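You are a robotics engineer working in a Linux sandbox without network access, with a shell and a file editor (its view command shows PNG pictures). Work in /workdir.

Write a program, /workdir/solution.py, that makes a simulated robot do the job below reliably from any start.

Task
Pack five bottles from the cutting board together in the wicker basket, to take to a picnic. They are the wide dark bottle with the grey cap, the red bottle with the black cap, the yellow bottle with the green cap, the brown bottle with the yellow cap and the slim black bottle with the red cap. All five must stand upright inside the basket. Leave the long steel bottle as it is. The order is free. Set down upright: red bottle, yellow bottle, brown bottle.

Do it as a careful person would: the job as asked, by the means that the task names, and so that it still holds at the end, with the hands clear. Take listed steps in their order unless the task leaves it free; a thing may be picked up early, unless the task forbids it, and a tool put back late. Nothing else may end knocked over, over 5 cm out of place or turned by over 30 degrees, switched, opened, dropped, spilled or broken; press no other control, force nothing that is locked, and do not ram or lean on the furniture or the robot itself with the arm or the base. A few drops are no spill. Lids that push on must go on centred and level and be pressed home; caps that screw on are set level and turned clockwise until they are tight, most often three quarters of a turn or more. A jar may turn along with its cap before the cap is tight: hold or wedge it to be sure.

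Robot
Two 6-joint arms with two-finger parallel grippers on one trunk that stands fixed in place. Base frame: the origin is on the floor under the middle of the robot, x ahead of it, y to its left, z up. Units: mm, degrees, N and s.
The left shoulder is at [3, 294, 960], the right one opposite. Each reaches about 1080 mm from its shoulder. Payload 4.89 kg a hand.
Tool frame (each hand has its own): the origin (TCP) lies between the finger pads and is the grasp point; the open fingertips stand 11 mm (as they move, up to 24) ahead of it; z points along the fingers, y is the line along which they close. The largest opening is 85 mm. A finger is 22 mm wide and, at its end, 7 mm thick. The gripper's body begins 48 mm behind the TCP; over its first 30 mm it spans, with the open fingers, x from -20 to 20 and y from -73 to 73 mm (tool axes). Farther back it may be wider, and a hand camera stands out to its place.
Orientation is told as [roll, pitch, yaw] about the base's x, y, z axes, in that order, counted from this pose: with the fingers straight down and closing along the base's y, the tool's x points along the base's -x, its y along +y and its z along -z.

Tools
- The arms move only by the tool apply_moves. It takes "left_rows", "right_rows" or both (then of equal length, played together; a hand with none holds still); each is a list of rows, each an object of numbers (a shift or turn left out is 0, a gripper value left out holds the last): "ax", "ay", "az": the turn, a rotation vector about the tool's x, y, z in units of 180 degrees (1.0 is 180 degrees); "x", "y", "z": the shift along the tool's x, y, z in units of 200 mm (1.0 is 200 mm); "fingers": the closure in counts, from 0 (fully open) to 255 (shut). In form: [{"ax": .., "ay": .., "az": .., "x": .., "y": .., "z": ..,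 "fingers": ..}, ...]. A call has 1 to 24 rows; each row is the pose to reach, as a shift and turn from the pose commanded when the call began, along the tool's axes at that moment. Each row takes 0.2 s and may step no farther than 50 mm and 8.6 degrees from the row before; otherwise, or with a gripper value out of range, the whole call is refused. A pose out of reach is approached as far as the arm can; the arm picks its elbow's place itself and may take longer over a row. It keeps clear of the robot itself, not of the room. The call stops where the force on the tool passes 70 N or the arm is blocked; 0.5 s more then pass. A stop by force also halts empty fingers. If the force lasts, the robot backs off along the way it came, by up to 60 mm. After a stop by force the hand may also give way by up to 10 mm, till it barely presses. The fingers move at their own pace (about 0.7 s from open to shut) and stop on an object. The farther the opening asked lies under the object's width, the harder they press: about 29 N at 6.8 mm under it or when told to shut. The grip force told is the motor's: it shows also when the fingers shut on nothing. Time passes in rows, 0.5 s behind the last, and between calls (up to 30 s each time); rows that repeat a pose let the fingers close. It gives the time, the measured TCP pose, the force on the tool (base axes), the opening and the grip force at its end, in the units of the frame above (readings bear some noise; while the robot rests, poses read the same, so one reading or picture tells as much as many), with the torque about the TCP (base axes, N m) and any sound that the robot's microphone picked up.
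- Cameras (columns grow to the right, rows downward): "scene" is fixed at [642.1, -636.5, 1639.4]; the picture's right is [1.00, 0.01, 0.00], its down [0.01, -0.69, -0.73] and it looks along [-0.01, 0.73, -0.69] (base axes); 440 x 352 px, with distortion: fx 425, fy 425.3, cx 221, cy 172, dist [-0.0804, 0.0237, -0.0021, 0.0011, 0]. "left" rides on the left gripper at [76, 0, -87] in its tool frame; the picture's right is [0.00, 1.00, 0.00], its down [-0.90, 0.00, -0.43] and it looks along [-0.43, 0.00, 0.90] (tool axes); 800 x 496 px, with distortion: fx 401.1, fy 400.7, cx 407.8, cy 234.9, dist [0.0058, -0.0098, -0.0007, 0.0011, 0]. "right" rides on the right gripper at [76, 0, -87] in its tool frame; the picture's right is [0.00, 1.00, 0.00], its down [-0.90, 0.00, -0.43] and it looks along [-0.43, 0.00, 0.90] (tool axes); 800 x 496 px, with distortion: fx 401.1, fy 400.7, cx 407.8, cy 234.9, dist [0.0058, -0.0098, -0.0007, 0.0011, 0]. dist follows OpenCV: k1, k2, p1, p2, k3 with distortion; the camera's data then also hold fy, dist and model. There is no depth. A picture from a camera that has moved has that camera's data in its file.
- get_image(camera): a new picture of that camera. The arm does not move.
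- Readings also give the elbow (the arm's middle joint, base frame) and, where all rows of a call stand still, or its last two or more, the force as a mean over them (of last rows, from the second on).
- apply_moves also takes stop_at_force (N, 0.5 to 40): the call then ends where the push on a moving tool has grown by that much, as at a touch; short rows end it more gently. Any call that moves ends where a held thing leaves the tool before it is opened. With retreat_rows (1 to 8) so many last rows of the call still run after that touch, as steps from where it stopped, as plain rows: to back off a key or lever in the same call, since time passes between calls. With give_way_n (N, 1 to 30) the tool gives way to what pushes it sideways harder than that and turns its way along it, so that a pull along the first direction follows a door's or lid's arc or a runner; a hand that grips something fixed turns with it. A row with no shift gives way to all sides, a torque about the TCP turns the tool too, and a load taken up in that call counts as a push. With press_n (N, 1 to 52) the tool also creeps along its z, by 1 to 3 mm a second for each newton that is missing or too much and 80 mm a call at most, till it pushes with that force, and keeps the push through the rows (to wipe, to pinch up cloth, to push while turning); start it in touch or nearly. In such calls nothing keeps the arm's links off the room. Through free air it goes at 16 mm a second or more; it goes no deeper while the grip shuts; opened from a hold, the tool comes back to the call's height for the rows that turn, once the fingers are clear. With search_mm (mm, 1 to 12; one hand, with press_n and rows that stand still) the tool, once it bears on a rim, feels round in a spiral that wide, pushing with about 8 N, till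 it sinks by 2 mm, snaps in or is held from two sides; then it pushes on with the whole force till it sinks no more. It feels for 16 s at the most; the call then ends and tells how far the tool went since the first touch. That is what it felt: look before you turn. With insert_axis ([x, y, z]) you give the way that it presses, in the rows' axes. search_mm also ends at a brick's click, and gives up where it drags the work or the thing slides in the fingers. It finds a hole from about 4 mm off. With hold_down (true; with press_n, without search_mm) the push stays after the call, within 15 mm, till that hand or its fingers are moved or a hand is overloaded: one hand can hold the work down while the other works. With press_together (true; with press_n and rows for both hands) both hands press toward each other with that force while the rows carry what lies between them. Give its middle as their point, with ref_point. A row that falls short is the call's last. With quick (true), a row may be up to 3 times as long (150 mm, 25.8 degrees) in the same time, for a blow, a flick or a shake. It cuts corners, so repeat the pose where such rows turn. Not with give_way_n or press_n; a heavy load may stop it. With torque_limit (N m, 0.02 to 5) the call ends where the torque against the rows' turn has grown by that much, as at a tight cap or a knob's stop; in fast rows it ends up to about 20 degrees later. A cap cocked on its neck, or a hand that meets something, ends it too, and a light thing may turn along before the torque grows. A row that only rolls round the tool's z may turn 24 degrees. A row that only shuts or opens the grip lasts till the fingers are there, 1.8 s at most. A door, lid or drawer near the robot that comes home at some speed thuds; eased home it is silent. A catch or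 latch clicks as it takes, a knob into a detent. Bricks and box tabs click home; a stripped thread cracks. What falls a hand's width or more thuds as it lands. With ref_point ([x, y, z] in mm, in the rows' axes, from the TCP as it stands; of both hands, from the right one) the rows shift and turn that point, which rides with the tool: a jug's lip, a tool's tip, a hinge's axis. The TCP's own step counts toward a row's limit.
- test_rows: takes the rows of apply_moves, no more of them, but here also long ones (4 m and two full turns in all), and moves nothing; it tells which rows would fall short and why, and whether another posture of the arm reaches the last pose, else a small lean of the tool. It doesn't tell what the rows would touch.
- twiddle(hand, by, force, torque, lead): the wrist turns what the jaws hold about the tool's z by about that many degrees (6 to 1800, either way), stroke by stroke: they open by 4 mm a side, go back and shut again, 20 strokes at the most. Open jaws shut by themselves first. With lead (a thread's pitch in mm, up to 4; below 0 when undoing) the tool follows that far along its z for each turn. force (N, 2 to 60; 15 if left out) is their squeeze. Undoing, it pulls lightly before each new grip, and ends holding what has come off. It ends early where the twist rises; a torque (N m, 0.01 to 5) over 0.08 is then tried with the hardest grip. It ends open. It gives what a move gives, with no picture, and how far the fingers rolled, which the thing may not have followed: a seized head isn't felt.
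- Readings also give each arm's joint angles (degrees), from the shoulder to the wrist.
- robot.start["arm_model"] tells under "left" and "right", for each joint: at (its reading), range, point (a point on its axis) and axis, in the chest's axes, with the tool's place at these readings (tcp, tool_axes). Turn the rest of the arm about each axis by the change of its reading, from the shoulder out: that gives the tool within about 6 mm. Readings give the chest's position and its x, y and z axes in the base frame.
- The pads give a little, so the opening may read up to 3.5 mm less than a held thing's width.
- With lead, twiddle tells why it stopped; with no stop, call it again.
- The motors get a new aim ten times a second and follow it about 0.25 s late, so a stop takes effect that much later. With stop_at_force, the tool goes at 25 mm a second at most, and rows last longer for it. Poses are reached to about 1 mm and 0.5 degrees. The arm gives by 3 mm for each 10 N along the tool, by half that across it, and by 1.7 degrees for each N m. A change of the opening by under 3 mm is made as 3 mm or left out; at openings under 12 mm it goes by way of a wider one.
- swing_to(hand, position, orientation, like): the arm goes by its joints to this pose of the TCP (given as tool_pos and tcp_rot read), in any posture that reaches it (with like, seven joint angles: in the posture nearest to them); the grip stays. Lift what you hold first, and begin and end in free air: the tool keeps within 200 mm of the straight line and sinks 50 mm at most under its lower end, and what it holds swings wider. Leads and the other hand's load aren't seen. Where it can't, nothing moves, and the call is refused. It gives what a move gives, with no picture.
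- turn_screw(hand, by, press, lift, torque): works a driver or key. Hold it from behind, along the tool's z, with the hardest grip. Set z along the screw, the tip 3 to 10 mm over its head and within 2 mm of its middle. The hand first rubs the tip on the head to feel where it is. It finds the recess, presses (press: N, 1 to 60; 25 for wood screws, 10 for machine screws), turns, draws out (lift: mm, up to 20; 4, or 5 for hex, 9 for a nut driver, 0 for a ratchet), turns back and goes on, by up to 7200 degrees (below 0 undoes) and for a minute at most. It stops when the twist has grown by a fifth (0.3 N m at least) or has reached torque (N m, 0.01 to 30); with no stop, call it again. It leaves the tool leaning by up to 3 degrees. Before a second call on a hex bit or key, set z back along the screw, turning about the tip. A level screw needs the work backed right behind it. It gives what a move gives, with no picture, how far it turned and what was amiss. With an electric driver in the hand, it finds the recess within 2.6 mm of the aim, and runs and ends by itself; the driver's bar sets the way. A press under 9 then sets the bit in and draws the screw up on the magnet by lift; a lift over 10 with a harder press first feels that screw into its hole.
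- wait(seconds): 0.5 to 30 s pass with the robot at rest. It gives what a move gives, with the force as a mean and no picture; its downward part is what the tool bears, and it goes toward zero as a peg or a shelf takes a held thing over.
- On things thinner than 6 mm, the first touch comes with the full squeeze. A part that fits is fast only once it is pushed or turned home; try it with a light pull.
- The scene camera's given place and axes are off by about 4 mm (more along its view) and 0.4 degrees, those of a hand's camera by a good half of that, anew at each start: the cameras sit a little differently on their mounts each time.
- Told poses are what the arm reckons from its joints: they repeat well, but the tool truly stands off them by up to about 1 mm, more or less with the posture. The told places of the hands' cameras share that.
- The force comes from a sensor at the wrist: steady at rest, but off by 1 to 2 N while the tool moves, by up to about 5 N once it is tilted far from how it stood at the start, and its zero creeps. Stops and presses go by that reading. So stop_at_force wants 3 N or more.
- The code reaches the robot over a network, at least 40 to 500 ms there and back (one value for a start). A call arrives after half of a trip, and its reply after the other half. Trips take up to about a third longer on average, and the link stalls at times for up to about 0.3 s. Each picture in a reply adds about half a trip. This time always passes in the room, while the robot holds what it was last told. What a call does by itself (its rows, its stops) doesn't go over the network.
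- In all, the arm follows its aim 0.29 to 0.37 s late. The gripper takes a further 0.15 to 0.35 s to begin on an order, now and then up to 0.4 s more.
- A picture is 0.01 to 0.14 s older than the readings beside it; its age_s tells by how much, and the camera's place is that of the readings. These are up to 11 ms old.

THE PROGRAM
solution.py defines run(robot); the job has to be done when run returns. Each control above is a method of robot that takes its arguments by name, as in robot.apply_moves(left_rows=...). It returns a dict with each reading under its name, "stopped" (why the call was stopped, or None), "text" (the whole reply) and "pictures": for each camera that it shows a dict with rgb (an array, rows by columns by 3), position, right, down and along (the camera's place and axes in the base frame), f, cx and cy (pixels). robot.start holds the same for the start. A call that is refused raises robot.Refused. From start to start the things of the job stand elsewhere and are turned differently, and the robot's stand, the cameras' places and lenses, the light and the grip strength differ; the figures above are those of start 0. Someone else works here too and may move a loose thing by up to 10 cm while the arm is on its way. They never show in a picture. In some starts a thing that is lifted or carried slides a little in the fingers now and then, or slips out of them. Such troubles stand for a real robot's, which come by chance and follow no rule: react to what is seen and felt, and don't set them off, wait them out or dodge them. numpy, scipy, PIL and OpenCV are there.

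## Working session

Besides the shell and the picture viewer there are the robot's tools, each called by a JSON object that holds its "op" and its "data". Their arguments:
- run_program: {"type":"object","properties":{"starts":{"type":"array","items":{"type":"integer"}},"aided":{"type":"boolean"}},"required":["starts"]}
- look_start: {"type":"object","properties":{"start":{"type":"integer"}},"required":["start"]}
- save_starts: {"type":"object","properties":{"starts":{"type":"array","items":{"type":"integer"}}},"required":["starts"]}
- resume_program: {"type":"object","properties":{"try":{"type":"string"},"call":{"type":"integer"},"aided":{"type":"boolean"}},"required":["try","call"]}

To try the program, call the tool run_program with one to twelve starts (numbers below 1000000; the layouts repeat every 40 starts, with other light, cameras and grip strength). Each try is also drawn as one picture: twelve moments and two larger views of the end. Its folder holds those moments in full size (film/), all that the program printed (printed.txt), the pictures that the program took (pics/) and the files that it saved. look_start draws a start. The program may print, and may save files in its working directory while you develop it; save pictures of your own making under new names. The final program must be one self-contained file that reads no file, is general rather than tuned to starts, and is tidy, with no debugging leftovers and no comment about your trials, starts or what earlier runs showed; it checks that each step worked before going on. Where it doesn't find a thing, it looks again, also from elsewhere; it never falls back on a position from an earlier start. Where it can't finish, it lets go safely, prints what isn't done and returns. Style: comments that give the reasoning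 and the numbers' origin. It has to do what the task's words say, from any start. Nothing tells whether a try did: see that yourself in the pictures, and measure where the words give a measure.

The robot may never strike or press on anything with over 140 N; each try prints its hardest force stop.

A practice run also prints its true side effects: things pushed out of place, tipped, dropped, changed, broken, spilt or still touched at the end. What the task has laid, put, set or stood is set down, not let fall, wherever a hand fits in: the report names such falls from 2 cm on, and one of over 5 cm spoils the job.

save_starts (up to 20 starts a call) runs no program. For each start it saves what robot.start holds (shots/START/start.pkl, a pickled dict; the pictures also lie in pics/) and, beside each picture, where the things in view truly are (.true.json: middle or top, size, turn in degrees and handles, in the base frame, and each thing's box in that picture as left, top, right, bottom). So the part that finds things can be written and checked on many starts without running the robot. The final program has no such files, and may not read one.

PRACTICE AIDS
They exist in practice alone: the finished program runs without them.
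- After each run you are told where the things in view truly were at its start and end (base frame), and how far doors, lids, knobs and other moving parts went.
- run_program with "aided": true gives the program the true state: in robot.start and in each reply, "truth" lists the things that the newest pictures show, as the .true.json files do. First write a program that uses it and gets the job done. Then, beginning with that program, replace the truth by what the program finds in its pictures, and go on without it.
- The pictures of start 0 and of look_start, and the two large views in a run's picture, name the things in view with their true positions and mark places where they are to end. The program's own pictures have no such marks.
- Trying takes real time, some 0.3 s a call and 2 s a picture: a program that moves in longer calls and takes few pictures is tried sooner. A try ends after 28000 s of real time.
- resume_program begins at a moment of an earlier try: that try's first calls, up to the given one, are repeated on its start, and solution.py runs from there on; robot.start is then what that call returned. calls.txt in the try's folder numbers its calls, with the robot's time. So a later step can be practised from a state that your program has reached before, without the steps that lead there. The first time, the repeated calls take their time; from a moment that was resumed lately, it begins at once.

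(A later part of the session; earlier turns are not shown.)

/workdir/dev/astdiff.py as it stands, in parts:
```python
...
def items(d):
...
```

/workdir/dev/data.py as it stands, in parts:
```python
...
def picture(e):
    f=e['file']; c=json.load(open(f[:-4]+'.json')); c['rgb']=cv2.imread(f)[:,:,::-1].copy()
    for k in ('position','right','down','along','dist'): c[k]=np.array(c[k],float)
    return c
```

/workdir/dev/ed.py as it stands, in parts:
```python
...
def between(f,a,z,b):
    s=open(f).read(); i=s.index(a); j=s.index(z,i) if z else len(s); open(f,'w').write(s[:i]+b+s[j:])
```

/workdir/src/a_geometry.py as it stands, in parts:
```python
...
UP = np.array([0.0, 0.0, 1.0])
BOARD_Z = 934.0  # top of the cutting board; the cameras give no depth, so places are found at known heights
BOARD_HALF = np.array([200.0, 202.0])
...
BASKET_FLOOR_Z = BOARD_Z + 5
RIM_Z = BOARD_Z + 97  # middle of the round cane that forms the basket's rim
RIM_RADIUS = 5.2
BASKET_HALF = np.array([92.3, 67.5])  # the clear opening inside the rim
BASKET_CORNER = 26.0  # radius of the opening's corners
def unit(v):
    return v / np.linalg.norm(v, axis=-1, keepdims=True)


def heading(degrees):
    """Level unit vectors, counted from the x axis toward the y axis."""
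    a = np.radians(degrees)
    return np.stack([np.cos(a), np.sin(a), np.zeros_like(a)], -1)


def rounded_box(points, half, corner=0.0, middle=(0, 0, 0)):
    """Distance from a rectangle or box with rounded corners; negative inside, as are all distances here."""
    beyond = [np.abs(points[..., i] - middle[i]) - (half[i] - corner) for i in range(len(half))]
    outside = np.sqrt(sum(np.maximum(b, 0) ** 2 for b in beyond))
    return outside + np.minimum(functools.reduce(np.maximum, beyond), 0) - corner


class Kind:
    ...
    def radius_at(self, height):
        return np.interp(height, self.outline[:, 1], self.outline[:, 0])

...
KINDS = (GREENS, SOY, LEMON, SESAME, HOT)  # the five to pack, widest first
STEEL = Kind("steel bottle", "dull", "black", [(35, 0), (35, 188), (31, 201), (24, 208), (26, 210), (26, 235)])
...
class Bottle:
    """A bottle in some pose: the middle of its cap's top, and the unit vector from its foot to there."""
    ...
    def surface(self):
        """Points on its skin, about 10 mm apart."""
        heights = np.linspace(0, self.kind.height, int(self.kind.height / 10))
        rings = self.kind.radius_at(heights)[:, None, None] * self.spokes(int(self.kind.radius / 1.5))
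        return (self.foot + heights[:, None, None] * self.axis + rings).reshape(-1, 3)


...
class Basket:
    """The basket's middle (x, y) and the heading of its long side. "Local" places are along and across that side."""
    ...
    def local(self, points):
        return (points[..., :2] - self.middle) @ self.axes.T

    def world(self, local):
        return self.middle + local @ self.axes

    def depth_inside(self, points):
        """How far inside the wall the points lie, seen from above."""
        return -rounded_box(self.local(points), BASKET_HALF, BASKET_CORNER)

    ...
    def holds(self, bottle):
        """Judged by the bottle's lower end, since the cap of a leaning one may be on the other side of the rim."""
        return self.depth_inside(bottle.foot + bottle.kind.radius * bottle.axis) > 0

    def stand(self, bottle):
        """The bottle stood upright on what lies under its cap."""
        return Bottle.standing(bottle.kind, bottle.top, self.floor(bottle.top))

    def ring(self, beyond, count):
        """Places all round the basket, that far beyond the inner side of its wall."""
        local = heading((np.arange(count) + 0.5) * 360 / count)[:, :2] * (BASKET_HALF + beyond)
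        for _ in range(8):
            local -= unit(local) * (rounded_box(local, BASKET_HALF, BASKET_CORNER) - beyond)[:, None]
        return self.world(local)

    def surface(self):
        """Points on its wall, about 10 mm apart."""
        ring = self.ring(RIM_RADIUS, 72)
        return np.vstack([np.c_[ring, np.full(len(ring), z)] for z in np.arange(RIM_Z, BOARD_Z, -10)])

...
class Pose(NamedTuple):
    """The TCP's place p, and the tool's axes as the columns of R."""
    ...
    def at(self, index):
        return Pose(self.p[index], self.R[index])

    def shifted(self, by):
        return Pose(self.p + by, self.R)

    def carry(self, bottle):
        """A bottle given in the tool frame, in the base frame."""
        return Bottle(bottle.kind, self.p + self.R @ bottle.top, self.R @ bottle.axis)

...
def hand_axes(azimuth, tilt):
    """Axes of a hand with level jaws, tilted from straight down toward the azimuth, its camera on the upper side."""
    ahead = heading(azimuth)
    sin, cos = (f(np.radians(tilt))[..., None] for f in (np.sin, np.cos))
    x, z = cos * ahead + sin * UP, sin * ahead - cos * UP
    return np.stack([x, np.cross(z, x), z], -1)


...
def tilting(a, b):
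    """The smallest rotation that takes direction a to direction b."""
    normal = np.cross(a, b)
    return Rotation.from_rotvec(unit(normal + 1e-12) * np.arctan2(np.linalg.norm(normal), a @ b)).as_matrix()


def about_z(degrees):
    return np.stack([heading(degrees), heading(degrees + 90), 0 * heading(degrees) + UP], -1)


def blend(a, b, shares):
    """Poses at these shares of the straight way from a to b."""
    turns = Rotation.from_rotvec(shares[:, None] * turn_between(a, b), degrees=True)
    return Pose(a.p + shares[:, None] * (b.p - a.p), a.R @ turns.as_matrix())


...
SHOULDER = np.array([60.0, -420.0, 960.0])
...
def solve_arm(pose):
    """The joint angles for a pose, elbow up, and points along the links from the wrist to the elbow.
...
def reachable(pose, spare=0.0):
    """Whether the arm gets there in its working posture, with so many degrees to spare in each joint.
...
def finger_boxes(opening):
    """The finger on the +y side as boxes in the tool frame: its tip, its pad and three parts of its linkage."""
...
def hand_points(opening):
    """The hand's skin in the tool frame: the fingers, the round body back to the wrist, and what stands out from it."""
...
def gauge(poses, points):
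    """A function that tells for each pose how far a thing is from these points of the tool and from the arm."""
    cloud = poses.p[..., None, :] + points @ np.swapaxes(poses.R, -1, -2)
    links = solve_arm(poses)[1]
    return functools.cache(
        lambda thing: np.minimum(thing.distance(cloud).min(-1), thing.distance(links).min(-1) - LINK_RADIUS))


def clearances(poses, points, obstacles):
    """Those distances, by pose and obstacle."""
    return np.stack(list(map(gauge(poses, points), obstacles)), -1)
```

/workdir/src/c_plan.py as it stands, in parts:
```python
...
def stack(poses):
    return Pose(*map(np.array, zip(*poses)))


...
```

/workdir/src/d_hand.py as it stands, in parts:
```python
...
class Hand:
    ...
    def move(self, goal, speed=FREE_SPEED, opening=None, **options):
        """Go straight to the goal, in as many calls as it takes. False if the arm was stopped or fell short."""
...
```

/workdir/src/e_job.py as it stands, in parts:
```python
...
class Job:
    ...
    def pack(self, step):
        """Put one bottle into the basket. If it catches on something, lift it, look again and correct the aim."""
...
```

Create /workdir/src/b_vision.py:
```python


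# ======================================================================================================================
# Seeing. The shapes are known, so a thing is found by drawing its outline into the pictures at many poses and scoring,
# from 0 to 1, how well edges and colours agree. Colours only narrow the search; the edges give the place.
# ======================================================================================================================

# Each colour as ranges of (hue, saturation, value), read off the things. They are wide enough for a colour cast, and
# further ranges cover the same paint in deep shade or washed out by the light.
COLOURS = {
    "green": [((80, 150), (0.25, 1), (0.06, 1))],
    "yellow": [((38, 66), (0.5, 1), (0.15, 1)), ((42, 66), (0.26, 1), (0.95, 1))],
    "red": [((-12, 9), (0.6, 1), (0.1, 1)), ((-12, 7), (0.3, 1), (0.8, 1))],
    "brown": [((14, 31), (0.9, 1), (0.12, 1))],
    "black": [((-180, 180), (0, 1), (0, 0.16)), ((-180, 180), (0, 0.45), (0, 0.3))],
    "dull": [((-180, 180), (0, 1), (0, 0.14)), ((-180, 180), (0, 0.45), (0, 0.4)), ((-180, 180), (0, 0.15), (0, 1))],
    "grey": [((-180, 180), (0, 0.42), (0.2, 1))],
    "violet": [((-140, -8), (0.15, 1), (0.04, 1))],
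    "wood": [((14, 32), (0.6, 1), (0.1, 1))],
    "wicker": [((31, 42), (0.52, 0.88), (0.25, 1))],
}

# A clean edge scores about 0.6 to 0.8 (see View.contrast), wood grain and labels about 0.1 to 0.2; these lie between.
CAP_MATCH = 0.3  # a cap, by one picture
RIM_MATCH, RIM_GONE = 0.33, 0.25  # the basket is found above the first, and is missed below the second
FAIR_MATCH, CLEAR_MATCH = 0.5, 0.72  # a whole bottle: it is there; it is there beyond the need to try other poses


def ramp(value, zero, one):
    """0 at `zero`, 1 at `one`, straight between them and level beyond."""
    return np.clip((value - zero) / (one - zero), 0, 1)


def mean(values, weights, least=1e-6):
    """Weighted mean over the last axis. Where the weights sum to less than `least`, it fades to 0."""
    return (values * weights).sum(-1) / np.maximum(weights.sum(-1), least)


def plane(middle, half, step, z):
    """A level square grid of points."""
    x, y = np.meshgrid(*(m + np.arange(-half, half + step / 2, step) for m in middle[:2]), indexing="ij")
    return np.stack([x, y, np.full_like(x, z)], -1)


class View:
    """A picture of the hand camera, to be read at points of the room."""

    FAR = 2000  # depth of a pixel with nothing known in it

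    def __init__(self, picture, pose, opening):
        self.position = np.array(picture["position"], float)
        lens = np.array([[picture["f"], 0, picture["cx"]], [0, picture["fy"], picture["cy"]], [0, 0, 1.0]])
        self.matrix = lens @ np.array([picture["right"], picture["down"], picture["along"]])
        rgb = cv2.undistort(np.asarray(picture["rgb"], np.float32) / 255, lens, np.array(picture["dist"], float))
        rgb = cv2.GaussianBlur(rgb, (0, 0), 0.8)  # evens out the grain
        # In logarithms an edge is as strong in shade as in light; the offset keeps noise in the dark from counting.
        self.tones = np.log(rgb + 0.06)
        self.hsv = cv2.cvtColor(rgb, cv2.COLOR_RGB2HSV)
        self.hsv[..., 0] = (self.hsv[..., 0] + 180) % 360 - 180  # so that red is not split in two
        self.pose, self.opening, self.focal_length, self.maps = pose, opening, picture["f"], {}
        # How far each pixel sees. The picture's border and the fingers show nothing of the room.
        self.depth = np.zeros(rgb.shape[:2], np.float32)
        self.depth[4:-4, 4:-4] = self.FAR
        for x, y, z in finger_boxes(opening):
            for side in (1, -1):
                in_front = np.maximum(z, -70)  # what lies farther back is out of the camera's sight
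                corners = np.array(list(itertools.product(x, y, in_front))) * [1, side, 1]
                self.hide(pose.p + corners @ pose.R.T)

    def pixels(self, points):
        seen = (points - self.position) @ self.matrix.T
        return np.clip(seen[..., :2] / np.maximum(seen[..., 2:], 1), -3000, 3000).astype(np.float32)

    def pixel_size(self, point):
        return np.linalg.norm(point - self.position) / self.focal_length

    def read(self, image, points):
        pixels = self.pixels(points)
        values = cv2.remap(image, pixels.reshape(-1, *pixels.shape[-2:]), None, cv2.INTER_LINEAR)
        return values.reshape(*points.shape[:-1], *image.shape[2:])

    def hide(self, points):
        """Leave out the part of the picture that these points span."""
        cv2.fillConvexPoly(self.depth, cv2.convexHull(self.pixels(points)).astype(np.int32), 0)

    def among(self, things):
        """This view, knowing that these things hide what is behind them. Discs of 6 mm close up their surfaces."""
        view = copy.copy(self)
        view.depth = np.full_like(self.depth, self.FAR)
        points = np.vstack([np.empty((0, 3)), *(thing.surface() for thing in things)])
        distances = np.linalg.norm(points - self.position, axis=1)
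        order = np.argsort(-distances)
        for pixel, distance in zip(self.pixels(points[order]).astype(int).tolist(), distances[order]):
            cv2.circle(view.depth, pixel, int(6 * self.focal_length / distance), distance, -1)
        view.depth = np.minimum(view.depth, self.depth)
        return view

    def shows(self, points):
        """1 for a point in sight, else 0. A thing has to be 15 mm nearer to hide it, so that none hides itself."""
        return 1.0 * (self.read(self.depth, points) > np.linalg.norm(points - self.position, axis=-1) - 15)

    def colour(self, name):
        """An image of how much each pixel has this colour: 1 within its ranges, fading softly beyond them."""
        if name not in self.maps:
            shares = []
            for ranges in COLOURS[name]:
                low, high = np.array(ranges, np.float32).T
                soft = np.array([5, 0.1, np.clip(0.4 * max(low[2], high[2] % 1), 0.01, 0.15)], np.float32)
                shares.append(np.clip(1 + np.minimum(self.hsv - low, high - self.hsv) / soft, 0, 1).prod(-1))
            self.maps[name] = np.max(shares, 0)
        return self.maps[name]

    def contrast(self, points, across):
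        """Strength of an edge through the points. It levels off, so that one glaring spot can't outweigh an outline."""
        step = np.linalg.norm(self.read(self.tones, points + across) - self.read(self.tones, points - across), axis=-1)
        return step / (step + 0.35)


def finger_offset(view):
    """How far to the tool's -y the camera truly sits from its told place.

    The fingers are mirror images about the TCP, so half the shift between their edges is the camera's sideways error.
    That is the error that matters, since it would put one finger onto the cap.
    """
    y, z = np.meshgrid(view.opening / 2 + np.arange(-4, 13, 0.1), np.arange(-14.0, 6))
    edges = []
    for side in (1, -1):
        face = view.pose.p + np.stack([np.full_like(y, 11), side * y, z], -1) @ view.pose.R.T  # the side facing it
        edges.append(np.median(np.diff(view.read(view.tones, face).mean(-1)), 0))
    return (np.correlate(*edges, "full").argmax() - len(edges[0]) + 1) * 0.1 / 2


# ---- The board and the basket

def strongest_place(views, colour, middle, half, z, kernels):
    """Map a colour onto a level 4 mm grid, and tell which of the patterns fits it best, where, and how well."""
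    places = plane(middle, half, 4.0, z)
    evidence = sum((view.read(view.colour(colour), places) - 0.4) * view.shows(places) for view in views)
    scores = np.array([cv2.filter2D(evidence, -1, kernel.astype(np.float32), borderType=cv2.BORDER_CONSTANT)
                       for kernel in kernels])
    which, *cell = np.unravel_index(scores.argmax(), scores.shape)
    return which, places[tuple(cell)][:2], scores.max() / len(views)


def find_board(views, middle):
    """The board's middle and score (0.5 at best): wood in a band inside its edge, none in a band outside."""
    beyond = rounded_box(plane([0, 0], 240, 4.0, 0)[..., :2], BOARD_HALF)
    kernel = np.where(np.abs(beyond) < 30, -np.sign(beyond), 0.0)
    _, board, score = strongest_place(views, "wood", middle, 480, BOARD_Z, [kernel / np.abs(kernel).sum()])
    return board, score


def rim_match(view, poses, probe):
    """Score and share in sight of the rim at each (x, y, yaw): a wicker band, brighter than what is on either side."""
    line = np.c_[Basket(np.zeros(2), 0.0).ring(RIM_RADIUS, 90), np.zeros(90)]
    turns = Rotation.from_euler("z", -poses[:, 2:], degrees=True).as_matrix()
    points = line @ turns + np.c_[poses[:, :2], np.full(len(poses), RIM_Z)][:, None]
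    across = unit(np.cross(np.roll(points, 1, 1) - np.roll(points, -1, 1), view.position - points))
    bright = view.tones[..., :2].mean(-1)  # red and green: the wicker is yellow
    edges = 0
    for side in (across, -across):
        step = (view.read(bright, points + (RIM_RADIUS - probe) * side)
                - view.read(bright, points + (RIM_RADIUS + probe) * side))
        edges = edges + np.maximum(step, 0) / (np.abs(step) + 0.3) / 2
    seen = view.shows(points)
    return mean(edges * (0.3 + 0.7 * view.read(view.colour("wicker"), points)), seen), seen.mean(-1)


def refit_basket(views, basket, trust=0.0):
    """The basket fitted to its rim on ever finer grids, with its score and the share of the rim in sight.

    `trust` is the score it costs to stray from the given place, per square mm, so that a short stretch of rim can't
    drag the fit away. A degree counts as 6 mm, since a basket that is nudged slides rather than turns.
    """
    pose = first = np.array([*basket.middle, basket.yaw])
    grid = np.array(list(itertools.product(np.arange(-3.0, 4), repeat=3))) * [1, 1, 0.7]
    for step, probe in ((2.0, 2.5), (0.7, 1.3), (0.25, 1.3)):
        poses = pose + step * grid
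        evidence = sum(np.prod(rim_match(view, poses, probe), 0) for view in views)
        pose = poses[(evidence - trust * np.square((poses - first) * [1, 1, 6]).sum(1)).argmax()]
    scores, seen = np.moveaxis([rim_match(view, pose[None], 2.5) for view in views], 0, -1)[:, 0]
    return Basket(pose[:2], pose[2]), mean(scores, seen), seen.max()


def find_basket(views, board):
    """Search the board and its surroundings for a narrow ring of wicker at the rim's height, turned any way."""
    yaws, cells = np.arange(0.0, 180, 5), plane([0, 0], 140, 4.0, 0)
    kernels = []
    for yaw in yaws:
        aside = np.abs(Basket(np.zeros(2), yaw).depth_inside(cells) + RIM_RADIUS)
        kernels.append((aside < 5) - 0.5 * (np.abs(aside - 13) < 5))
    which, middle, _ = strongest_place(views, "wicker", board, 360, RIM_Z, kernels)
    return refit_basket(views, Basket(middle, yaws[which]))


# ---- Standing bottles, by their caps

class Aspect:
    """How a batch of bottles stands to a camera, each in a frame at its top: z its axis, x toward the camera."""

    def __init__(self, view, tops, axes):
        self.tops, toward = tops, view.position - tops
        side = unit(np.cross(axes, toward) + [1e-6, 0, 0])
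        self.frame = np.stack([np.cross(side, axes), side, np.broadcast_to(axes, side.shape)], -2)
        self.camera = np.einsum("nij,nj->ni", self.frame, toward)[:, None]

    def place(self, points):
        """Points given in those frames, in the base frame."""
        return self.tops[:, None] + points @ self.frame


def cap_match(view, kind, aspect, probe):
    """Score and share in sight of each cap: an edge all round, probed so many mm to each side, its colour within."""
    spokes = heading(np.arange(5.0, 360, 10))
    # From above, the outline is the lower rim where the cap's wall faces the camera, and elsewhere the upper rim.
    # From below it is the other way round, and from the side it is both.
    above = aspect.camera[..., 2]
    facing = (aspect.camera * spokes).sum(-1) > kind.cap_radius
    lower = np.where(above > 0, facing, np.where(above < -kind.cap_height, ~facing, np.arange(36) % 2 == 0))
    outline = kind.cap_radius * spokes - kind.cap_height * lower[..., None] * UP
    seen = view.shows(aspect.place(outline + 1.5 * spokes))
    fill = view.read(view.colour(kind.cap_colour), aspect.place(0.7 * outline - 0.15 * kind.cap_height * UP))
    edge = view.contrast(aspect.place(outline), probe * spokes @ aspect.frame)
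    return mean(edge * (0.4 + 0.6 * fill), seen) * ramp(mean(fill, seen), 0, 0.7), seen.mean(-1)


def body_match(view, kind, aspect):
    """Whether the shoulder under each cap has the body's colour. It is above the label and shows over the rim."""
    angle, height = (a.ravel() for a in np.meshgrid(np.arange(15.0, 360, 30), np.linspace(0.58, 0.82, 4) * kind.height))
    skin = kind.radius_at(height)[:, None] * heading(angle) + (height - kind.height)[:, None] * UP
    slope = (kind.radius_at(height - 3) - kind.radius_at(height + 3)) / 6
    rays = unit(aspect.camera - skin)
    shown = np.maximum((rays * (heading(angle) + slope[:, None] * UP)).sum(-1), 0)
    for level in (0, -kind.cap_height):  # leave out what the cap hides
        crossing = skin + rays * (level - skin[:, 2:]) / np.maximum(rays[..., 2:], 1e-3)
        shown *= np.linalg.norm(crossing[..., :2], axis=-1) > kind.cap_radius + 2
    shown *= view.shows(aspect.place(skin))
    fill = view.read(view.colour(kind.body_colour), aspect.place(skin))
    # Half of it in colour is enough, as it shines; a shoulder that is wholly hidden gets the benefit of the doubt.
    return ramp(((fill * shown).sum(-1) + 0.3) / (shown.sum(-1) + 0.6), 0.05, 0.55)


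class Sighting(NamedTuple):
    bottle: Bottle
    cap: float
    body: float
    seen: float


def sight(view, bottle, reach=7.5):
    """The best place for a standing bottle within `reach` of the given one, to 0.3 mm, with its scores."""
    kind, top = bottle.kind, bottle.top
    for half, step, probe in ((reach, 1.5, 1.5), (1.5, 0.3, 0.7)):
        tops = plane(top, half, step, top[2]).reshape(-1, 3)
        scores, seen = cap_match(view, kind, Aspect(view, tops, bottle.axis), probe)
        top = tops[np.argmax(scores * ramp(seen, 0.2, 0.6))]
    aspect = Aspect(view, top[None], bottle.axis)
    score, seen = cap_match(view, kind, aspect, max(1.0, 1.8 * view.pixel_size(top)))  # blur spans about two pixels
    return Sighting(Bottle(kind, top, bottle.axis), score[0], body_match(view, kind, aspect)[0], seen[0])


def confirm(view, bottle, others=(), reach=12):
    """The bottle as this view shows it near where it is expected; False if it isn't there; None if it is hidden."""
    ray = bottle.top + np.arange(20, 200, 8)[:, None] * unit(view.position - bottle.top)
    if any(other.distance(ray).min() < bottle.kind.cap_radius for other in others if other.kind is not bottle.kind):
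        return None
    found = sight(view, bottle, reach)
    if found.cap * max(found.body, 0.7) > CAP_MATCH and found.seen > 0.6:  # where it is expected, the cap will do
        return found.bottle
    in_sight = cap_match(view, bottle.kind, Aspect(view, bottle.top[None], bottle.axis), 1.0)[1][0]
    return False if in_sight > 0.9 else None


def slide_in_hand(view, bottle):
    """How far an upright bottle has slid down between the fingers, to about 6 mm: its cap then looks smaller."""
    top = bottle.top
    for half, step, drops, probe in ((4, 1.0, np.arange(-4, 31, 1.5), 1.0), (1, 0.25, np.arange(-3, 3.1, 0.5), 0.5)):
        tops = np.vstack([plane(top, half, step, top[2] - drop).reshape(-1, 3) for drop in drops])
        scores, seen = cap_match(view, bottle.kind, Aspect(view, tops, bottle.axis), probe)
        top = tops[np.argmax(scores * ramp(seen, 0.2, 0.5))]  # the pads cover up to half of the outline
    return bottle.top[2] - top[2]


def likely_standing(view, kind, board, basket):
    """Up to three places where one view suggests this bottle: the cap's colour with the body's near by, then edges."""
    tops = plane(board, 260, 2.5, BOARD_Z + kind.height)
    tops[basket.depth_inside(tops) > 0, 2] = BASKET_FLOOR_Z + kind.height
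    cap = cv2.blur(view.read(view.colour(kind.cap_colour), tops), (7, 7))
    body = cv2.blur(view.read(view.colour(kind.body_colour), tops - 0.25 * kind.height * UP), (3, 3))
    reach = 2 * int(kind.radius / 2.5) + 3
    tops = tops[(cap > 0.5) & (cv2.dilate(body, np.ones((reach, reach))) > 0.3)]
    if not len(tops):
        return []
    aspect = Aspect(view, tops, UP)
    scores, seen = cap_match(view, kind, aspect, 1.5)
    scores *= body_match(view, kind, aspect) * (seen > 0.6)
    found = []
    while len(found) < 3 and scores.max() > 0.2:
        found.append(Bottle(kind, tops[scores.argmax()], UP))
        scores[np.linalg.norm(tops - found[-1].top, axis=1) < 14] = 0  # within a cap's radius it is the same one
    return found


def find_standing(views, kind, board, basket):
    """The bottle, if two views show its cap at one place. A lookalike at another height shifts between views."""
    best, best_score = None, CAP_MATCH
    for guess in [guess for view in views for guess in likely_standing(view, kind, board, basket)]:
        sightings = sorted((s for s in (sight(view, guess) for view in views) if s.seen > 0.6),
                           key=lambda s: -s.cap * s.body)
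        if len(sightings) > 1 and sightings[1].cap * sightings[1].body > best_score:
            best_score = sightings[1].cap * sightings[1].body
            best = Bottle(kind, np.mean([s.bottle.top for s in sightings[:2]], 0), UP)
    return best


# ---- Bottles in any pose, by their whole outline in several views

def wall_match(view, kind, aspect, probe):
    """Score and share in sight of the edges along both flanks, where the line of sight grazes the bottle."""
    heights = np.tile(np.linspace(0.06, 0.94, 12) * (kind.height - kind.cap_height), 2)
    radii = kind.radius_at(heights)
    ahead = np.minimum(radii / np.maximum(aspect.camera[..., 0], 1), 1)
    outward = np.stack([ahead, np.repeat([1, -1], 12) * np.sqrt(1 - ahead ** 2), 0 * ahead], -1)
    points = aspect.place(radii[:, None] * outward + (heights - kind.height)[:, None] * UP)
    seen = view.shows(points) * (ahead < 0.8)  # seen end on, it has no flanks
    return mean(view.contrast(points, probe * outward @ aspect.frame), seen), seen.mean(-1)


def fill_match(view, kind, aspect):
    """Share in the body's colour, and share in sight, of the side that faces the camera."""
    angle, height = (a.ravel() for a in np.meshgrid([-55.0, -20, 20, 55], np.linspace(0.06, 0.8, 8) * kind.height))
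    points = aspect.place(kind.radius_at(height)[:, None] * heading(angle) + (height - kind.height)[:, None] * UP)
    seen = view.shows(points)
    return mean(view.read(view.colour(kind.body_colour), points), seen), seen.mean(-1)


def pose_match(views, kind, tops, axes, probe):
    """Score of each pose over all views. Cap and flanks both have to fit; colour counts less, as a label covers it."""
    parts = []
    for view in views:
        aspect = Aspect(view, tops, axes)
        step = max(probe, 1.5 * view.pixel_size(tops[0]))
        parts.append([cap_match(view, kind, aspect, step), wall_match(view, kind, aspect, step),
                      fill_match(view, kind, aspect)])
    scores, seen = np.transpose(parts, (2, 1, 3, 0))
    cap, wall, fill = mean(scores, seen, 0.3 * len(views))
    return np.sqrt(cap * (0.15 + wall)) * (0.5 + 0.5 * ramp(fill, 0, 0.5) + 0.2 * fill)


def implausibility(kind, tops, axes, basket, others):
    """Score to take off for poses that no bottle rests in: inside another thing, off the floor, or leaning on nothing.

    It comes to about 0.1 for 10 to 15 mm of such error: enough to decide between poses that look alike.
    """
    heights = np.linspace(kind.radius, kind.height - 12, 6)
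    spine = tops[:, None] + (heights - kind.height)[:, None] * axes[:, None]
    gaps = np.min([(thing.distance(spine) - kind.radius_at(heights)).min(-1) for thing in (basket, *others)], 0)
    floor = np.where(basket.depth_inside(tops - kind.height * axes) > 0, BASKET_FLOOR_Z, BOARD_Z)
    lowest = Bottle(kind, tops, axes).lowest - floor
    lean = np.degrees(np.arccos(axes[:, 2]))
    unpropped = np.minimum(np.minimum(lean, np.abs(lean - 90)), np.maximum(gaps - 2, 0))
    return 0.012 * np.maximum(-gaps - 3, 0) + 0.006 * (np.minimum(np.abs(lowest), 20) + np.minimum(unpropped, 15))


def fit_pose(views, guess, basket, others, spread=1.0):
    """Refine a pose by scattering poses round the best so far, from 7 mm and 9 degrees down to a sixteenth of that."""
    random = np.random.default_rng(0)
    # It is turned about its shoulder, the part that the pictures fix best.
    kind, pivot, axis = guess.kind, guess.top - 0.25 * guess.kind.height * guess.axis, guess.axis
    for size in spread * np.geomspace(1, 0.06, 9):
        shifts, turns = random.normal(size=(2, 200, 3)) * size * np.linspace(0, 1, 200)[:, None] ** 0.5
        axes = unit(axis + 0.16 * turns)
        pivots = pivot + 7 * shifts
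        # Within 8 degrees of level and close to the floor, it lies flat on it.
        rest = basket.floor(pivot) + kind.radius
        lying = (np.abs(axes[:, 2]) < 0.14) & (pivots[:, 2] < rest + 15)
        axes[lying], pivots[lying, 2] = unit(axes[lying] * [1, 1, 0]), rest
        tops = pivots + 0.25 * kind.height * axes
        scores = pose_match(views, kind, tops, axes, 3 * size) - implausibility(kind, tops, axes, basket, others)
        best = np.argsort(-scores)[:4]
        pivot, axis = pivots[best].mean(0), unit(axes[best].mean(0))
    return Bottle(kind, pivot + 0.25 * kind.height * axis, axis), scores.max()


def best_fit(views, kind, tops, axes, promise, basket, others):
    """Of poses tabled by place and axis, score the most promising, refine six distinct ones and give the best."""
    chosen = np.unravel_index(np.argsort(-promise, None)[:6000], promise.shape)
    tops, axes = tops[chosen], axes[chosen[1]]
    # These poses are coarse, so the edges are probed widely and overlaps count half.
    scores = pose_match(views, kind, tops, axes, 4.0) - 0.5 * implausibility(kind, tops, axes, basket, others)
    fits = []
    for _ in range(6):
        best = scores.argmax()
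        fits.append(fit_pose(views, Bottle(kind, tops[best], axes[best]), basket, others))
        scores[np.linalg.norm(tops - tops[best], axis=1) + 60 * np.linalg.norm(axes - axes[best], axis=1) < 25] = -9
    return max(fits, key=lambda fit: fit[1])


def share_of(colour, views, points):
    """How much each point has this colour in the views that show it; it takes two views to count in full."""
    flat = points.reshape(len(points), -1, 3)
    shares = np.stack([view.read(view.colour(colour), flat) for view in views], -1)
    seen = np.stack([view.shows(flat) for view in views], -1)
    return mean(shares, seen, 1.5).reshape(points.shape[:-1])


def find_steel(views, board, basket, others):
    """The steel bottle, which lies on the board: a long colourless stretch, at any place and heading."""
    views = [view.among([basket, *others]) for view in views]
    axes = heading(np.arange(0.0, 360, 10))
    middles = plane(board, 180, 7.0, BOARD_Z + STEEL.radius).reshape(-1, 1, 3)
    spines = middles[:, :, None] + np.linspace(-100, 100, 5)[:, None] * axes[:, None]
    on_board = [np.abs(middles[..., :2] + end * axes[:, :2] - board) < BOARD_HALF for end in (-90, 90)]
    promise = share_of("dull", views, spines).mean(-1) * np.all(on_board, (0, -1))
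    return best_fit(views, STEEL, middles + STEEL.height / 2 * axes, axes, promise, basket, others)


def find_any_way_up(views, kind, board, basket, others):
    """A bottle that may lie or lean: cells of space in the cap's colour, with a line of the body's colour from them."""
    views = [view.among([basket, *others]) for view in views]
    step = 7.0  # under half a cap's radius
    cells = np.stack([plane(board, 280, step, z) for z in np.arange(BOARD_Z - 10, BOARD_Z + 200, step)], 2)
    vacant = np.min([thing.distance(cells) for thing in (basket, *others)], 0) > 5
    cap, body = (uniform_filter(vacant * share_of(colour, views, cells), 3)
                 for colour in (kind.cap_colour, kind.body_colour))
    caps = np.array(np.unravel_index(np.argsort(-cap * maximum_filter(body, 15), None)[:6000], cap.shape)).T
    # 300 axes, spread evenly by the golden angle from upright to a little below level.
    rise = 1 - np.arange(300) / 260
    axes = np.sqrt(1 - rise ** 2)[:, None] * heading(137.5 * np.arange(300)) + rise[:, None] * UP
    along = np.array([0.2, 0.3, 0.45, 0.8]) * kind.height  # from the cap to places above and below the label
    spine = caps[:, None, None] - np.round(along[:, None] * axes[:, None] / step).astype(int)
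    filled = np.pad(body, 25)[tuple(np.moveaxis(spine + 25, -1, 0))].mean(-1)
    tops = cells[tuple(caps.T)][:, None] + kind.cap_height / 2 * axes
    # It reaches down to the board, or at most to the counter beside it.
    lowest = Bottle(kind, tops, axes).lowest - BOARD_Z
    promise = cap[tuple(caps.T)][:, None] * (filled + 0.1) * (lowest > -26) * (1 - 0.3 * ramp(lowest, 12, 30))
    return best_fit(views, kind, tops, axes, promise, basket, others)


def find_bottles(views, board, basket, confirmed):
    """All of the five that the views show, by kind, and the steel bottle. `confirmed` holds caps already found."""
    def standing_match(bottle):
        others = [other for other in standing.values() if other and other is not bottle]
        among = [view.among([basket, *others]) for view in views]
        return pose_match(among, bottle.kind, bottle.top[None], UP[None], 0)[0]

    # A cap at the right height does not prove that its bottle is upright, so the whole outline has to agree.
    standing = {kind: confirmed.get(kind) or find_standing(views, kind, board, basket) for kind in KINDS}
    scores = {kind: standing_match(bottle) if bottle else 0 for kind, bottle in standing.items()}
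    found = {kind: basket.stand(standing[kind]) for kind in KINDS if scores[kind] > CLEAR_MATCH}
    steel = find_steel(views, board, basket, found.values())[0]

    # The rest are searched in every pose: twice over, since each one found explains what hides the others.
    for kind in 2 * sorted(KINDS, key=lambda kind: -scores[kind]):
        if kind in found:
            continue
        others = [steel, *found.values()]
        fits = [find_any_way_up(views, kind, board, basket, others)]
        if standing[kind]:
            fits.append(fit_pose([view.among([basket, *others]) for view in views], standing[kind], basket, others))
        bottle, score = max(fits, key=lambda fit: fit[1])
        # A free pose always fits a little better than the upright one, so it has to win by a margin.
        if bottle.lean > kind.tipping_lean and score > max(FAIR_MATCH, scores[kind] + 0.06):
            found[kind] = bottle
        elif max(scores[kind], score) > FAIR_MATCH:
            found[kind] = basket.stand(standing[kind] if scores[kind] > FAIR_MATCH else bottle)

    # Where a bottle, taken as upright, would stand 7 mm or more inside another thing, one of them must be leaning.
    suspects = []
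    for kind, bottle in found.items():
        others = [steel, *(other for other in found.values() if other is not bottle)]
        if not bottle.fallen and implausibility(kind, bottle.top[None], UP[None], basket, others)[0] > 0.05:
            suspects.append(find_any_way_up(views, kind, board, basket, others))
    bottle, score = max(suspects, key=lambda fit: fit[1], default=(None, 0))
    if score > FAIR_MATCH and bottle.fallen:
        found[bottle.kind] = bottle
    return found, steel
```

```text
Existing file was successfully overwritten at /workdir/src/b_vision.py
```

Create /workdir/src/c_plan.py:
```python


# ======================================================================================================================
# Planning. Choices are compared by cost, where 1 is a touch: see risk(). Mere preferences get weights so small that
# they only decide between choices which all keep well clear.
# ======================================================================================================================

FULL_OPENING = 85.3
# The opening beyond a cap's width: wide on the board, tight where the neighbours in the basket leave no more room.
WIDE, TIGHT = 24.0, 14.0
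GRIP_AHEAD = 8.0  # the gripped point lies this far ahead of the TCP, so the fingertips stay above the shoulder
# Hand attitudes for standing bottles. The right shoulder is to the right of the board, so the hand points left.
TILTS = np.arange(0.0, 71, 10)
AZIMUTHS = np.arange(10.0, 141, 10)

# A bottle can slide this far down before its cap leaves the fingertips, and every carrying height allows for that.
# The heights are of its foot over the board: clear of the board, a lying bottle, the rim, the short and the tall caps.
MOST_SLIDE = 27.0
LOW, OVER_RIM = MOST_SLIDE + 5, MOST_SLIDE + 103
CARRY_LEVELS = (LOW, MOST_SLIDE + 55, OVER_RIM, MOST_SLIDE + 156, MOST_SLIDE + 186)
HARM_WEIGHT = 4e-5  # cost of a mm carried, per unit of fall_harm(): 100 mm over other bottles weigh as a 6 mm clearance


def risk(clearance):
    """Cost of passing so close to a thing. It falls off over 4 mm, about the error in a place from the pictures."""
    return np.exp(-np.minimum(clearance, 40) / 4)


class Grip(NamedTuple):
    """A way to hold a bottle, whichever way up it is."""

    axes: np.ndarray  # the hand's axes if the bottle stood upright
    depth: float  # of the gripped point under the top of the cap
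    slack: float  # opening beyond the bottle's width while the fingers come and go
    ahead: float = GRIP_AHEAD

    def on(self, bottle):
        """The hand's pose for this grip on that bottle."""
        axes = tilting(UP, bottle.axis) @ self.axes
        return Pose(bottle.top - self.depth * bottle.axis - self.ahead * axes[..., 2], axes)

    def width(self, kind):
        return round(2 * kind.radius_at(kind.height - self.depth), 1)

    def opening(self, kind):
        return min(self.width(kind) + self.slack, FULL_OPENING)

    def label(self, kind):
        """The same for grips that differ only in the side they come from."""
        return kind, self.depth, round(self.axes[2, 2], 2)


def held_width(held):
    """Width between the pads of a bottle that is given in the tool frame."""
    return round(2 * held.kind.radius_at((GRIP_AHEAD * UP - held.foot) @ held.axis), 1)


def holding(held, axes, xy, lowest):
    """The hand's pose with these axes that has the held bottle's middle over xy and its lowest point at that height."""
    turned = Pose(np.zeros(3), axes).carry(held)
    return Pose(np.array([*(xy[:2] - turned.middle[:2]), lowest - turned.lowest]), axes)


# ---- Ways for the hand: the cheapest chain of straight legs through a set of candidate poses

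class Route(NamedTuple):
    poses: list
    cost: float


def stack(poses):
    return Pose(*map(np.array, zip(*poses)))


def separations(a, b, weights=(1, 1, 1)):
    """Distance from each pose of a to each of b. A degree counts as 2 mm, which it moves the hand's body by."""
    cosines = (np.einsum("aij,bij->ab", a.R, b.R) - 1) / 2
    turns = np.degrees(np.arccos(np.clip(cosines, -1, 1)))
    return np.linalg.norm((a.p[:, None] - b.p) * weights, axis=-1) + 2 * turns


def turning_stages(start, goal):
    """The hand's axes from start to goal. A long roll is cut in stages, as the short way round may pass its stop."""
    first, last = solve_arm(stack([start, goal]))[0][:, 6]
    if abs(last - first) < 130:
        return [start.R, goal.R]
    shares = np.linspace(0, 1, 4)
    unrolled = blend(Pose(start.p, start.R @ about_z(-first)), Pose(goal.p, goal.R @ about_z(-last)), shares)
    return list(unrolled.R @ about_z(first + shares * (last - first)))


def cheapest_route(nodes, tolls, points, obstacles, margins):
    """The route from node 0 to node 1 that keeps the tool's points clear by the first margin it can; else None.

    A leg costs its length times its toll, and 60 mm more for the stop at its end. Only the legs of the cheapest route
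    are checked; a blocked one is struck out and the search repeated.
    """
    room, lengths, ends = clearances(nodes, points, obstacles), separations(nodes, nodes), nodes.at(slice(2))
    rolls = solve_arm(nodes)[0][:, 6]
    if room[1].min() < -2:  # the goal itself is blocked
        return None
    for margin in margins:
        def needed(poses):
            # Over either end the hand may be as close to a thing as at that end; sideways from there it has to gain.
            return np.minimum(margin, (room[:2] - 1.5 + 0.05 * separations(poses, ends, (1, 1, 0))[..., None]).min(1))

        @functools.cache
        def is_free(a, b):
            poses = blend(nodes.at(a), nodes.at(b), np.linspace(0, 1, int(lengths[a, b] / 12) + 3)[1:-1])
            return reachable(poses, -4).all() and (clearances(poses, points, obstacles) >= needed(poses)).all()

        usable = reachable(nodes, -3) & (room >= needed(nodes)).all(-1)
        usable[:2] = True
        usable = np.flatnonzero(usable)
        costs = np.where(np.abs(rolls[:, None] - rolls) < 150, tolls * (lengths + 1) + 60, np.inf)[usable][:, usable]
        for _ in range(250):
            totals, following = dijkstra(costs, indices=1, return_predecessors=True)
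            if np.isinf(totals[0]):
                break
            path = [0]
            while path[-1] != 1:
                path.append(following[path[-1]])
            blocked = next((leg for leg in zip(path, path[1:]) if not is_free(*usable[list(leg)])), None)
            if not blocked:
                return Route([nodes.at(i) for i in usable[path[1:]]], totals[0])
            costs[blocked] = costs[blocked[::-1]] = np.inf
    return None


def free_route(start, goal, opening, obstacles):
    """A route for the empty hand, by way of poses above, nearer to the shoulder than, and straight behind its ends."""
    nodes = [start, goal]
    for end in (start, goal):
        home = np.degrees(np.arctan2(*(SHOULDER - end.p)[1::-1]))
        backs = [0 * UP] + [far * heading(home + aside) for far in (45, 110) for aside in (0, -45, 45)]
        nodes += [end.shifted(back + rise * UP) for back in backs for rise in (0, 45, 90, 130, 170, 240)]
        nodes += [end.shifted(-back * end.R[:, 2]) for back in (35, 70, 120)]
    highest = max(start.p, goal.p, key=lambda p: p[2])
    nodes += [Pose(highest - drop * UP, R) for R in turning_stages(start, goal) for drop in (0, 100, 170)]
    return cheapest_route(stack(nodes), 1, hand_points(opening), obstacles, (24, 12))  # wide margins: it moves fast


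def harm_to(other, places, kind):
    """The part of fall_harm() for landing on another bottle, which would topple both."""
    reach = kind.radius + other.kind.radius
    return 60 * ramp(np.linalg.norm(places[..., :2] - other.middle[:2], axis=-1), reach + 4, reach - 10)


def fall_harm(places, kind, board, basket, bottles=()):
    """How bad it would be to lose a bottle with its foot at these places; 1 is low over bare board, where it stands.

    From higher up it topples, off the rim it may lodge out of reach, and near the board's edge it may be lost for good.
    """
    inside = basket.depth_inside(places)
    height = ramp(places[..., 2] - BOARD_Z, 40, 140)
    over_rim = ramp(np.abs(inside + RIM_RADIUS) - RIM_RADIUS, kind.radius + 4, kind.radius - 4)
    near_edge = ramp(rounded_box(places[..., :2] - board, BOARD_HALF), -kind.radius - 40, 0) * (inside < 0)
    return 1 + 10 * height + 20 * over_rim + 80 * near_edge * (height + 0.1) + sum(
        harm_to(other, places, kind) for other in bottles)


def gates(kind, basket):
    """Places round the basket where a bottle can be raised to cross the rim, 14 mm off the wall."""
    return basket.ring(2 * RIM_RADIUS + kind.radius + 14, 20)


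def carry_route(start, goal, held, board, basket, obstacles):
    """A route for a held bottle, in level and upright legs, as one carries a full glass: low and over clear ground."""
    ends = [pose.carry(held) for pose in (start, goal)]
    columns = [end.middle[:2] for end in ends]
    columns += [*gates(held.kind, basket), *basket.ring(-held.kind.radius - 10, 6),
                *(columns[0] + 70 * heading(np.arange(0.0, 360, 45))[:, :2])]
    places = [np.append(end.middle[:2], end.lowest) for end in ends]
    turns = [start.R, goal.R]
    for R, column, level in itertools.product(turning_stages(start, goal), columns, CARRY_LEVELS):
        places.append(np.append(column, BOARD_Z + level))
        turns.append(R)
    nodes = stack([holding(held, R, place, place[2]) for R, place in zip(turns, places)])
    places = np.array(places)
    apart = np.abs(places[:, None] - places) > 2
    a, b = np.nonzero(~apart[..., :2].any(-1) | ~apart[..., 2])  # pairs in one column or on one level
    tolls = np.full(apart.shape[:2], np.inf)
    tolls[a, b] = fall_harm(np.linspace(places[a], places[b], 16), held.kind, board, basket,
                            [thing for thing in obstacles if isinstance(thing, Bottle)]).mean(0)
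    points = np.vstack([hand_points(held_width(held)), held.surface()])
    return cheapest_route(nodes, tolls, points, obstacles, (10, 6))  # the basket has no more than 7 mm to give


# ---- Arrangements in the basket, as a local place for each kind

def packing_gaps(places, radii, count):
    """All gaps of the first `count` bottles: to every other bottle, to the walls and to the corners."""
    first, second = np.triu_indices(len(radii), 1)
    first, second = first[first < count], second[first < count]
    between = np.linalg.norm(places[first] - places[second], axis=1) - radii[first] - radii[second]
    walls = BASKET_HALF - np.abs(places[:count]) - radii[:count, None]
    corners = -rounded_box(places[:count], BASKET_HALF, BASKET_CORNER) - radii[:count]
    return np.concatenate([between, walls.ravel(), corners])


def widen_gaps(places, packed):
    """Shift the places, round the bottles already packed, to make the least gap widest. Gives that gap and them."""
    radii = np.array([kind.radius for kind in [*places, *packed]])
    fixed = np.reshape(list(packed.values()), (-1, 2))

    def gaps(x):
        return packing_gaps(np.vstack([x[:-1].reshape(-1, 2), fixed]), radii, len(places))

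    # The last unknown is the least gap. The small second term centres the bottles that have room to spare.
    x = minimize(lambda x: -x[-1] - np.minimum(gaps(x), 14).sum() / 50, np.append(list(places.values()), 0),
                 method="SLSQP", constraints={"type": "ineq", "fun": lambda x: gaps(x) - x[-1]},
                 options={"maxiter": 40, "ftol": 1e-3}).x
    return gaps(x).min(), dict(zip(places, x[:-1].reshape(-1, 2)))


def packings(bottles, basket):
    """Good arrangements of the bottles still to come, each with its least gap, given those in the basket."""
    packed = {bottle.kind: basket.local(bottle.top) for bottle in bottles}
    kinds, found = [kind for kind in KINDS if kind not in packed], []
    if not packed:
        # The roomiest pattern: the two wide ones along one wall, the three small ones in any order along the other.
        rows = np.array([[35, 23], [-50, 30], [-60, -30], [0, -37], [60, -37]])
        for small in itertools.permutations(KINDS[2:]):
            gap, places = widen_gaps(dict(zip([*KINDS[:2], *small], rows)), {})
            found += [(gap, {kind: place * mirror for kind, place in places.items()})
                      for mirror in itertools.product((1, -1), repeat=2)]
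        return found
    # The packed ones may stand anywhere, so the others are strewn into the free spots, many times over.
    random = np.random.default_rng(0)
    for _ in range(12 * len(kinds)):
        taken = dict(packed)
        for kind in kinds:
            spots = random.uniform(-1, 1, (60, 2)) * (BASKET_HALF - kind.radius - 5)
            gaps = [np.linalg.norm(spots - place, axis=1) - kind.radius - other.radius
                    for other, place in taken.items()]
            taken[kind] = spots[np.min([np.zeros(60), *gaps], 0).argmax()]
        gap, places = widen_gaps({kind: taken[kind] for kind in kinds}, packed)
        if all(max(np.linalg.norm(places[k] - other[k]) for k in kinds) > 12 for _, other in found):  # a new one
            found.append((gap, places))
    best = max(gap for gap, _ in found)
    return sorted((f for f in found if f[0] > best - 2), key=lambda f: -f[0])[:12]


def best_gap(bottles, basket):
    return max(gap for gap, _ in packings(bottles, basket))


# ---- The order of packing, and the grips

class GraspTable:
    """The cost of each tilt (rows) and azimuth (columns) of the hand on a standing bottle's cap."""

    def __init__(self, bottle, slack, rise, fixed):
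        self.grips = Grip(hand_axes(*np.meshgrid(AZIMUTHS, TILTS)), bottle.kind.grip_depth, slack)
        poses = self.grips.on(bottle)
        # The arm must reach it, also raised by `rise`, with the wrist rolled to the same side as at the lookouts.
        self.usable = reachable(poses, 6) & reachable(poses.shifted(rise * UP), 3) & (solve_arm(poses)[0][..., 6] > 0)
        self.clearance = gauge(poses.at(self.usable), hand_points(self.grips.opening(bottle.kind)))
        # Better are azimuths near the lookouts', which save turning, and poses that can be left straight upward.
        self.bias = 1e-4 * np.abs(AZIMUTHS - 55) + 0.02 * ~reachable(poses.shifted(70 * UP)) + 1e3 * ~self.usable
        self.fixed = fixed

    def costs(self, others):
        """The table, with these other bottles standing about."""
        costs = self.bias.copy()
        costs[self.usable] += sum(risk(self.clearance(thing)) for thing in [*self.fixed, *others])
        return costs

    def best_grip(self, costs, row):
        return self.grips._replace(axes=self.grips.axes[row, costs[row].argmin()])


class DropTable(GraspTable):
    """The same for a bottle at its place in the basket, with an estimate of the harm on the way there."""

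    def __init__(self, target, board, basket, fixed):
        super().__init__(target, TIGHT, OVER_RIM, fixed)
        # A hand that points toward the basket's middle has most of the rim in its camera's sight.
        self.bias += 2e-4 * (50 + heading(AZIMUTHS)[:, :2] @ (target.top[:2] - basket.middle))
        # Each way in goes up at a gate and straight across.
        starts = np.c_[gates(target.kind, basket), np.full(20, BOARD_Z + OVER_RIM)]
        self.kind, self.ways = target.kind, np.linspace(starts, [*target.top[:2], BOARD_Z + OVER_RIM], 16)
        self.lengths = np.linalg.norm(self.ways[-1] - starts, axis=1)
        self.harm = (OVER_RIM * fall_harm(starts - OVER_RIM / 2 * UP, target.kind, board, basket)
                     + self.lengths * fall_harm(self.ways, target.kind, board, basket).mean(0))

    def way_in(self, packed):
        """Cost of the best of those ways, with these bottles in the basket."""
        over = sum(harm_to(other, self.ways, self.kind).mean(0) for other in packed)
        return HARM_WEIGHT * (self.harm + self.lengths * over).min()


class Step(NamedTuple):
    """Packing one bottle next."""

    cost: float  # of this step and the best way to go on after it
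    way_in: float  # the part of that cost which is this step's estimated way over the rim
    bottle: Bottle
    pick: Grip
    drop: Grip
    places: dict  # the arrangement that it works toward


def possible_steps(waiting, packed, board, basket, fixed):
    """Every next step, over all arrangements and orders: no bottle may wall in another, outside the basket or in it."""
    picks = {bottle: GraspTable(bottle, TIGHT if basket.holds(bottle) else WIDE, LOW, fixed) for bottle in waiting}
    steps = []
    for gap, places in packings(packed, basket):
        targets = {b: Bottle.standing(b.kind, basket.world(places[b.kind]), BASKET_FLOOR_Z) for b in waiting}
        drops = {bottle: DropTable(target, board, basket, fixed) for bottle, target in targets.items()}

        @functools.cache
        def first_steps(left):
            options = []
            for bottle in left:
                rest, moved = left - {bottle}, [targets[b] for b in waiting if b not in left]
                pick, drop = (table[bottle].costs([*rest, *moved]) for table in (picks, drops))
                way_in = drops[bottle].way_in([*packed, *moved])
                # An order ends with the cost of the gaps (about ten of them) and of any bottle it could not pack.
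                after = min((step.cost for step in first_steps(rest)), default=100 * len(rest) + 10 * risk(gap))
                # The bottle stays upright, so both ends share the tilt. Near 30 degrees the camera looks straight down.
                totals = pick.min(1) + drop.min(1) + 3e-4 * np.abs(TILTS - 30) + way_in + after
                options += [Step(totals[t], way_in, bottle, picks[bottle].best_grip(pick, t),
                                 drops[bottle].best_grip(drop, t), places)
                            for t in range(len(TILTS)) if max(pick[t].min(), drop[t].min()) < risk(2)]
            return options

        steps += first_steps(frozenset(waiting))
    return steps


# ---- Standing a fallen bottle up again

class AnyGrip:
    """Every way to grip a bottle in any pose, each with the cost of the best side to come from.

    The grips are listed in the same order for every pose, so two such lists tell which serve for both ends of a move.
    """

    SLANTS = np.arange(-120.0, 121, 10)  # between the fingers and the bottle's axis

    def __init__(self, bottle, obstacles):
        kind, bearing = bottle.kind, np.degrees(np.arctan2(bottle.axis[1], bottle.axis[0]))
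        axes = hand_axes(*np.meshgrid(bearing + np.arange(0.0, 360, 15), self.SLANTS))
        depths = [kind.grip_depth, *kind.height * np.array([0.45, 0.62, 0.8])]  # the cap, and along the straight body
        self.grips, costs = [], []
        for depth, ahead in itertools.product(depths, (GRIP_AHEAD, 16)):  # the very fingertips fit into tight spots
            grip = Grip(axes, depth, TIGHT, ahead)
            poses = grip.on(bottle)
            usable = reachable(poses, 3) & reachable(poses.shifted(LOW * UP))
            room = clearances(poses.at(usable), hand_points(grip.opening(kind)), [bottle, *obstacles])
            # Held far from its centre of mass, a bottle that is not upright may swing between the pads.
            lever = abs(depth - 0.55 * kind.height) * np.sin(np.radians(bottle.lean))
            cost = np.full(usable.shape, np.inf)
            cost[usable] = np.where(room.min(-1) > 0, risk(room).sum(-1) + (lever / 120) ** 2 + ahead / 80, np.inf)
            costs.append(cost.min(1))
            self.grips += [grip._replace(axes=row[side]) for row, side in zip(axes, cost.argmin(1))]
        self.costs = np.concatenate(costs)


def best_spots(kind, axis, board, basket, obstacles, count):
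    """Distinct poses for a bottle with this axis on the board: clear of things and of the edge, and near the arm."""
    def cost(bottle):
        skin = bottle.surface()
        room = min(thing.distance(skin[skin[:, 2] > BOARD_Z + 20]).min() for thing in obstacles)  # bar the board
        inside = -rounded_box(skin[:, :2] - board, BOARD_HALF).max()
        return 10 * risk(room - 2) + 10 * risk(inside) + 1e-3 * np.linalg.norm(bottle.middle - SHOULDER)

    rest = Bottle(kind, kind.height / 2 * axis, axis)
    spots = plane(board, 170, 20.0, BOARD_Z - rest.lowest).reshape(-1, 3)
    spots, chosen = spots[basket.depth_inside(spots) < 0], []
    for score, spot in sorted((cost(Bottle(kind, spot + rest.top, axis)), tuple(spot)) for spot in spots):
        if score < 2 and all(np.linalg.norm(spot - other.middle) > 45 for other in chosen):  # 2: about 10 mm clear
            chosen.append(Bottle(kind, spot + rest.top, axis))
    return chosen[:count]


class Rescue(NamedTuple):
    """Moving a bottle from where it is to a pose on the board."""

    cost: float  # of this move and those that follow until it can be taken by its cap
    bottle: Bottle
    pick: Grip
    drop: Grip
    target: Bottle


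def possible_rescues(bottle, board, basket, obstacles):
    """Moves that stand the bottle up, or, as one grip may not serve for that, first lay it down turned another way."""
    kind, picks = bottle.kind, AnyGrip(bottle, obstacles)
    if np.isinf(picks.costs).all():
        return []
    standing = best_spots(kind, UP, board, basket, obstacles, 8)
    lying = [spot for axis in heading(np.arange(0.0, 360, 30))
             for spot in best_spots(kind, axis, board, basket, obstacles, 3)]
    drops = {target: AnyGrip(target, obstacles) for target in [*standing, *lying]}
    # What is left to do from each target, worked backward for up to two more moves at 0.5 each.
    after = dict.fromkeys(lying, np.inf)
    after.update({target: GraspTable(target, WIDE, LOW, obstacles).costs([]).min() for target in standing})
    for _ in range(2):
        to_finish = np.min([np.inf + picks.costs, *(drops[target].costs + after[target] for target in drops)], 0)
        after.update({target: 0.5 + (drops[target].costs + to_finish).min() for target in lying})
    rescues = []
    for target, table in drops.items():
        totals = picks.costs + table.costs + after[target] + 3e-4 * np.linalg.norm(target.middle - bottle.middle)
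        rescues += [Rescue(totals[row], bottle, picks.grips[row], table.grips[row], target)
                    for row in np.flatnonzero(totals < 20)]  # dearer ones end where the cap is out of reach
    return rescues
```

```text
Existing file was successfully overwritten at /workdir/src/c_plan.py
```

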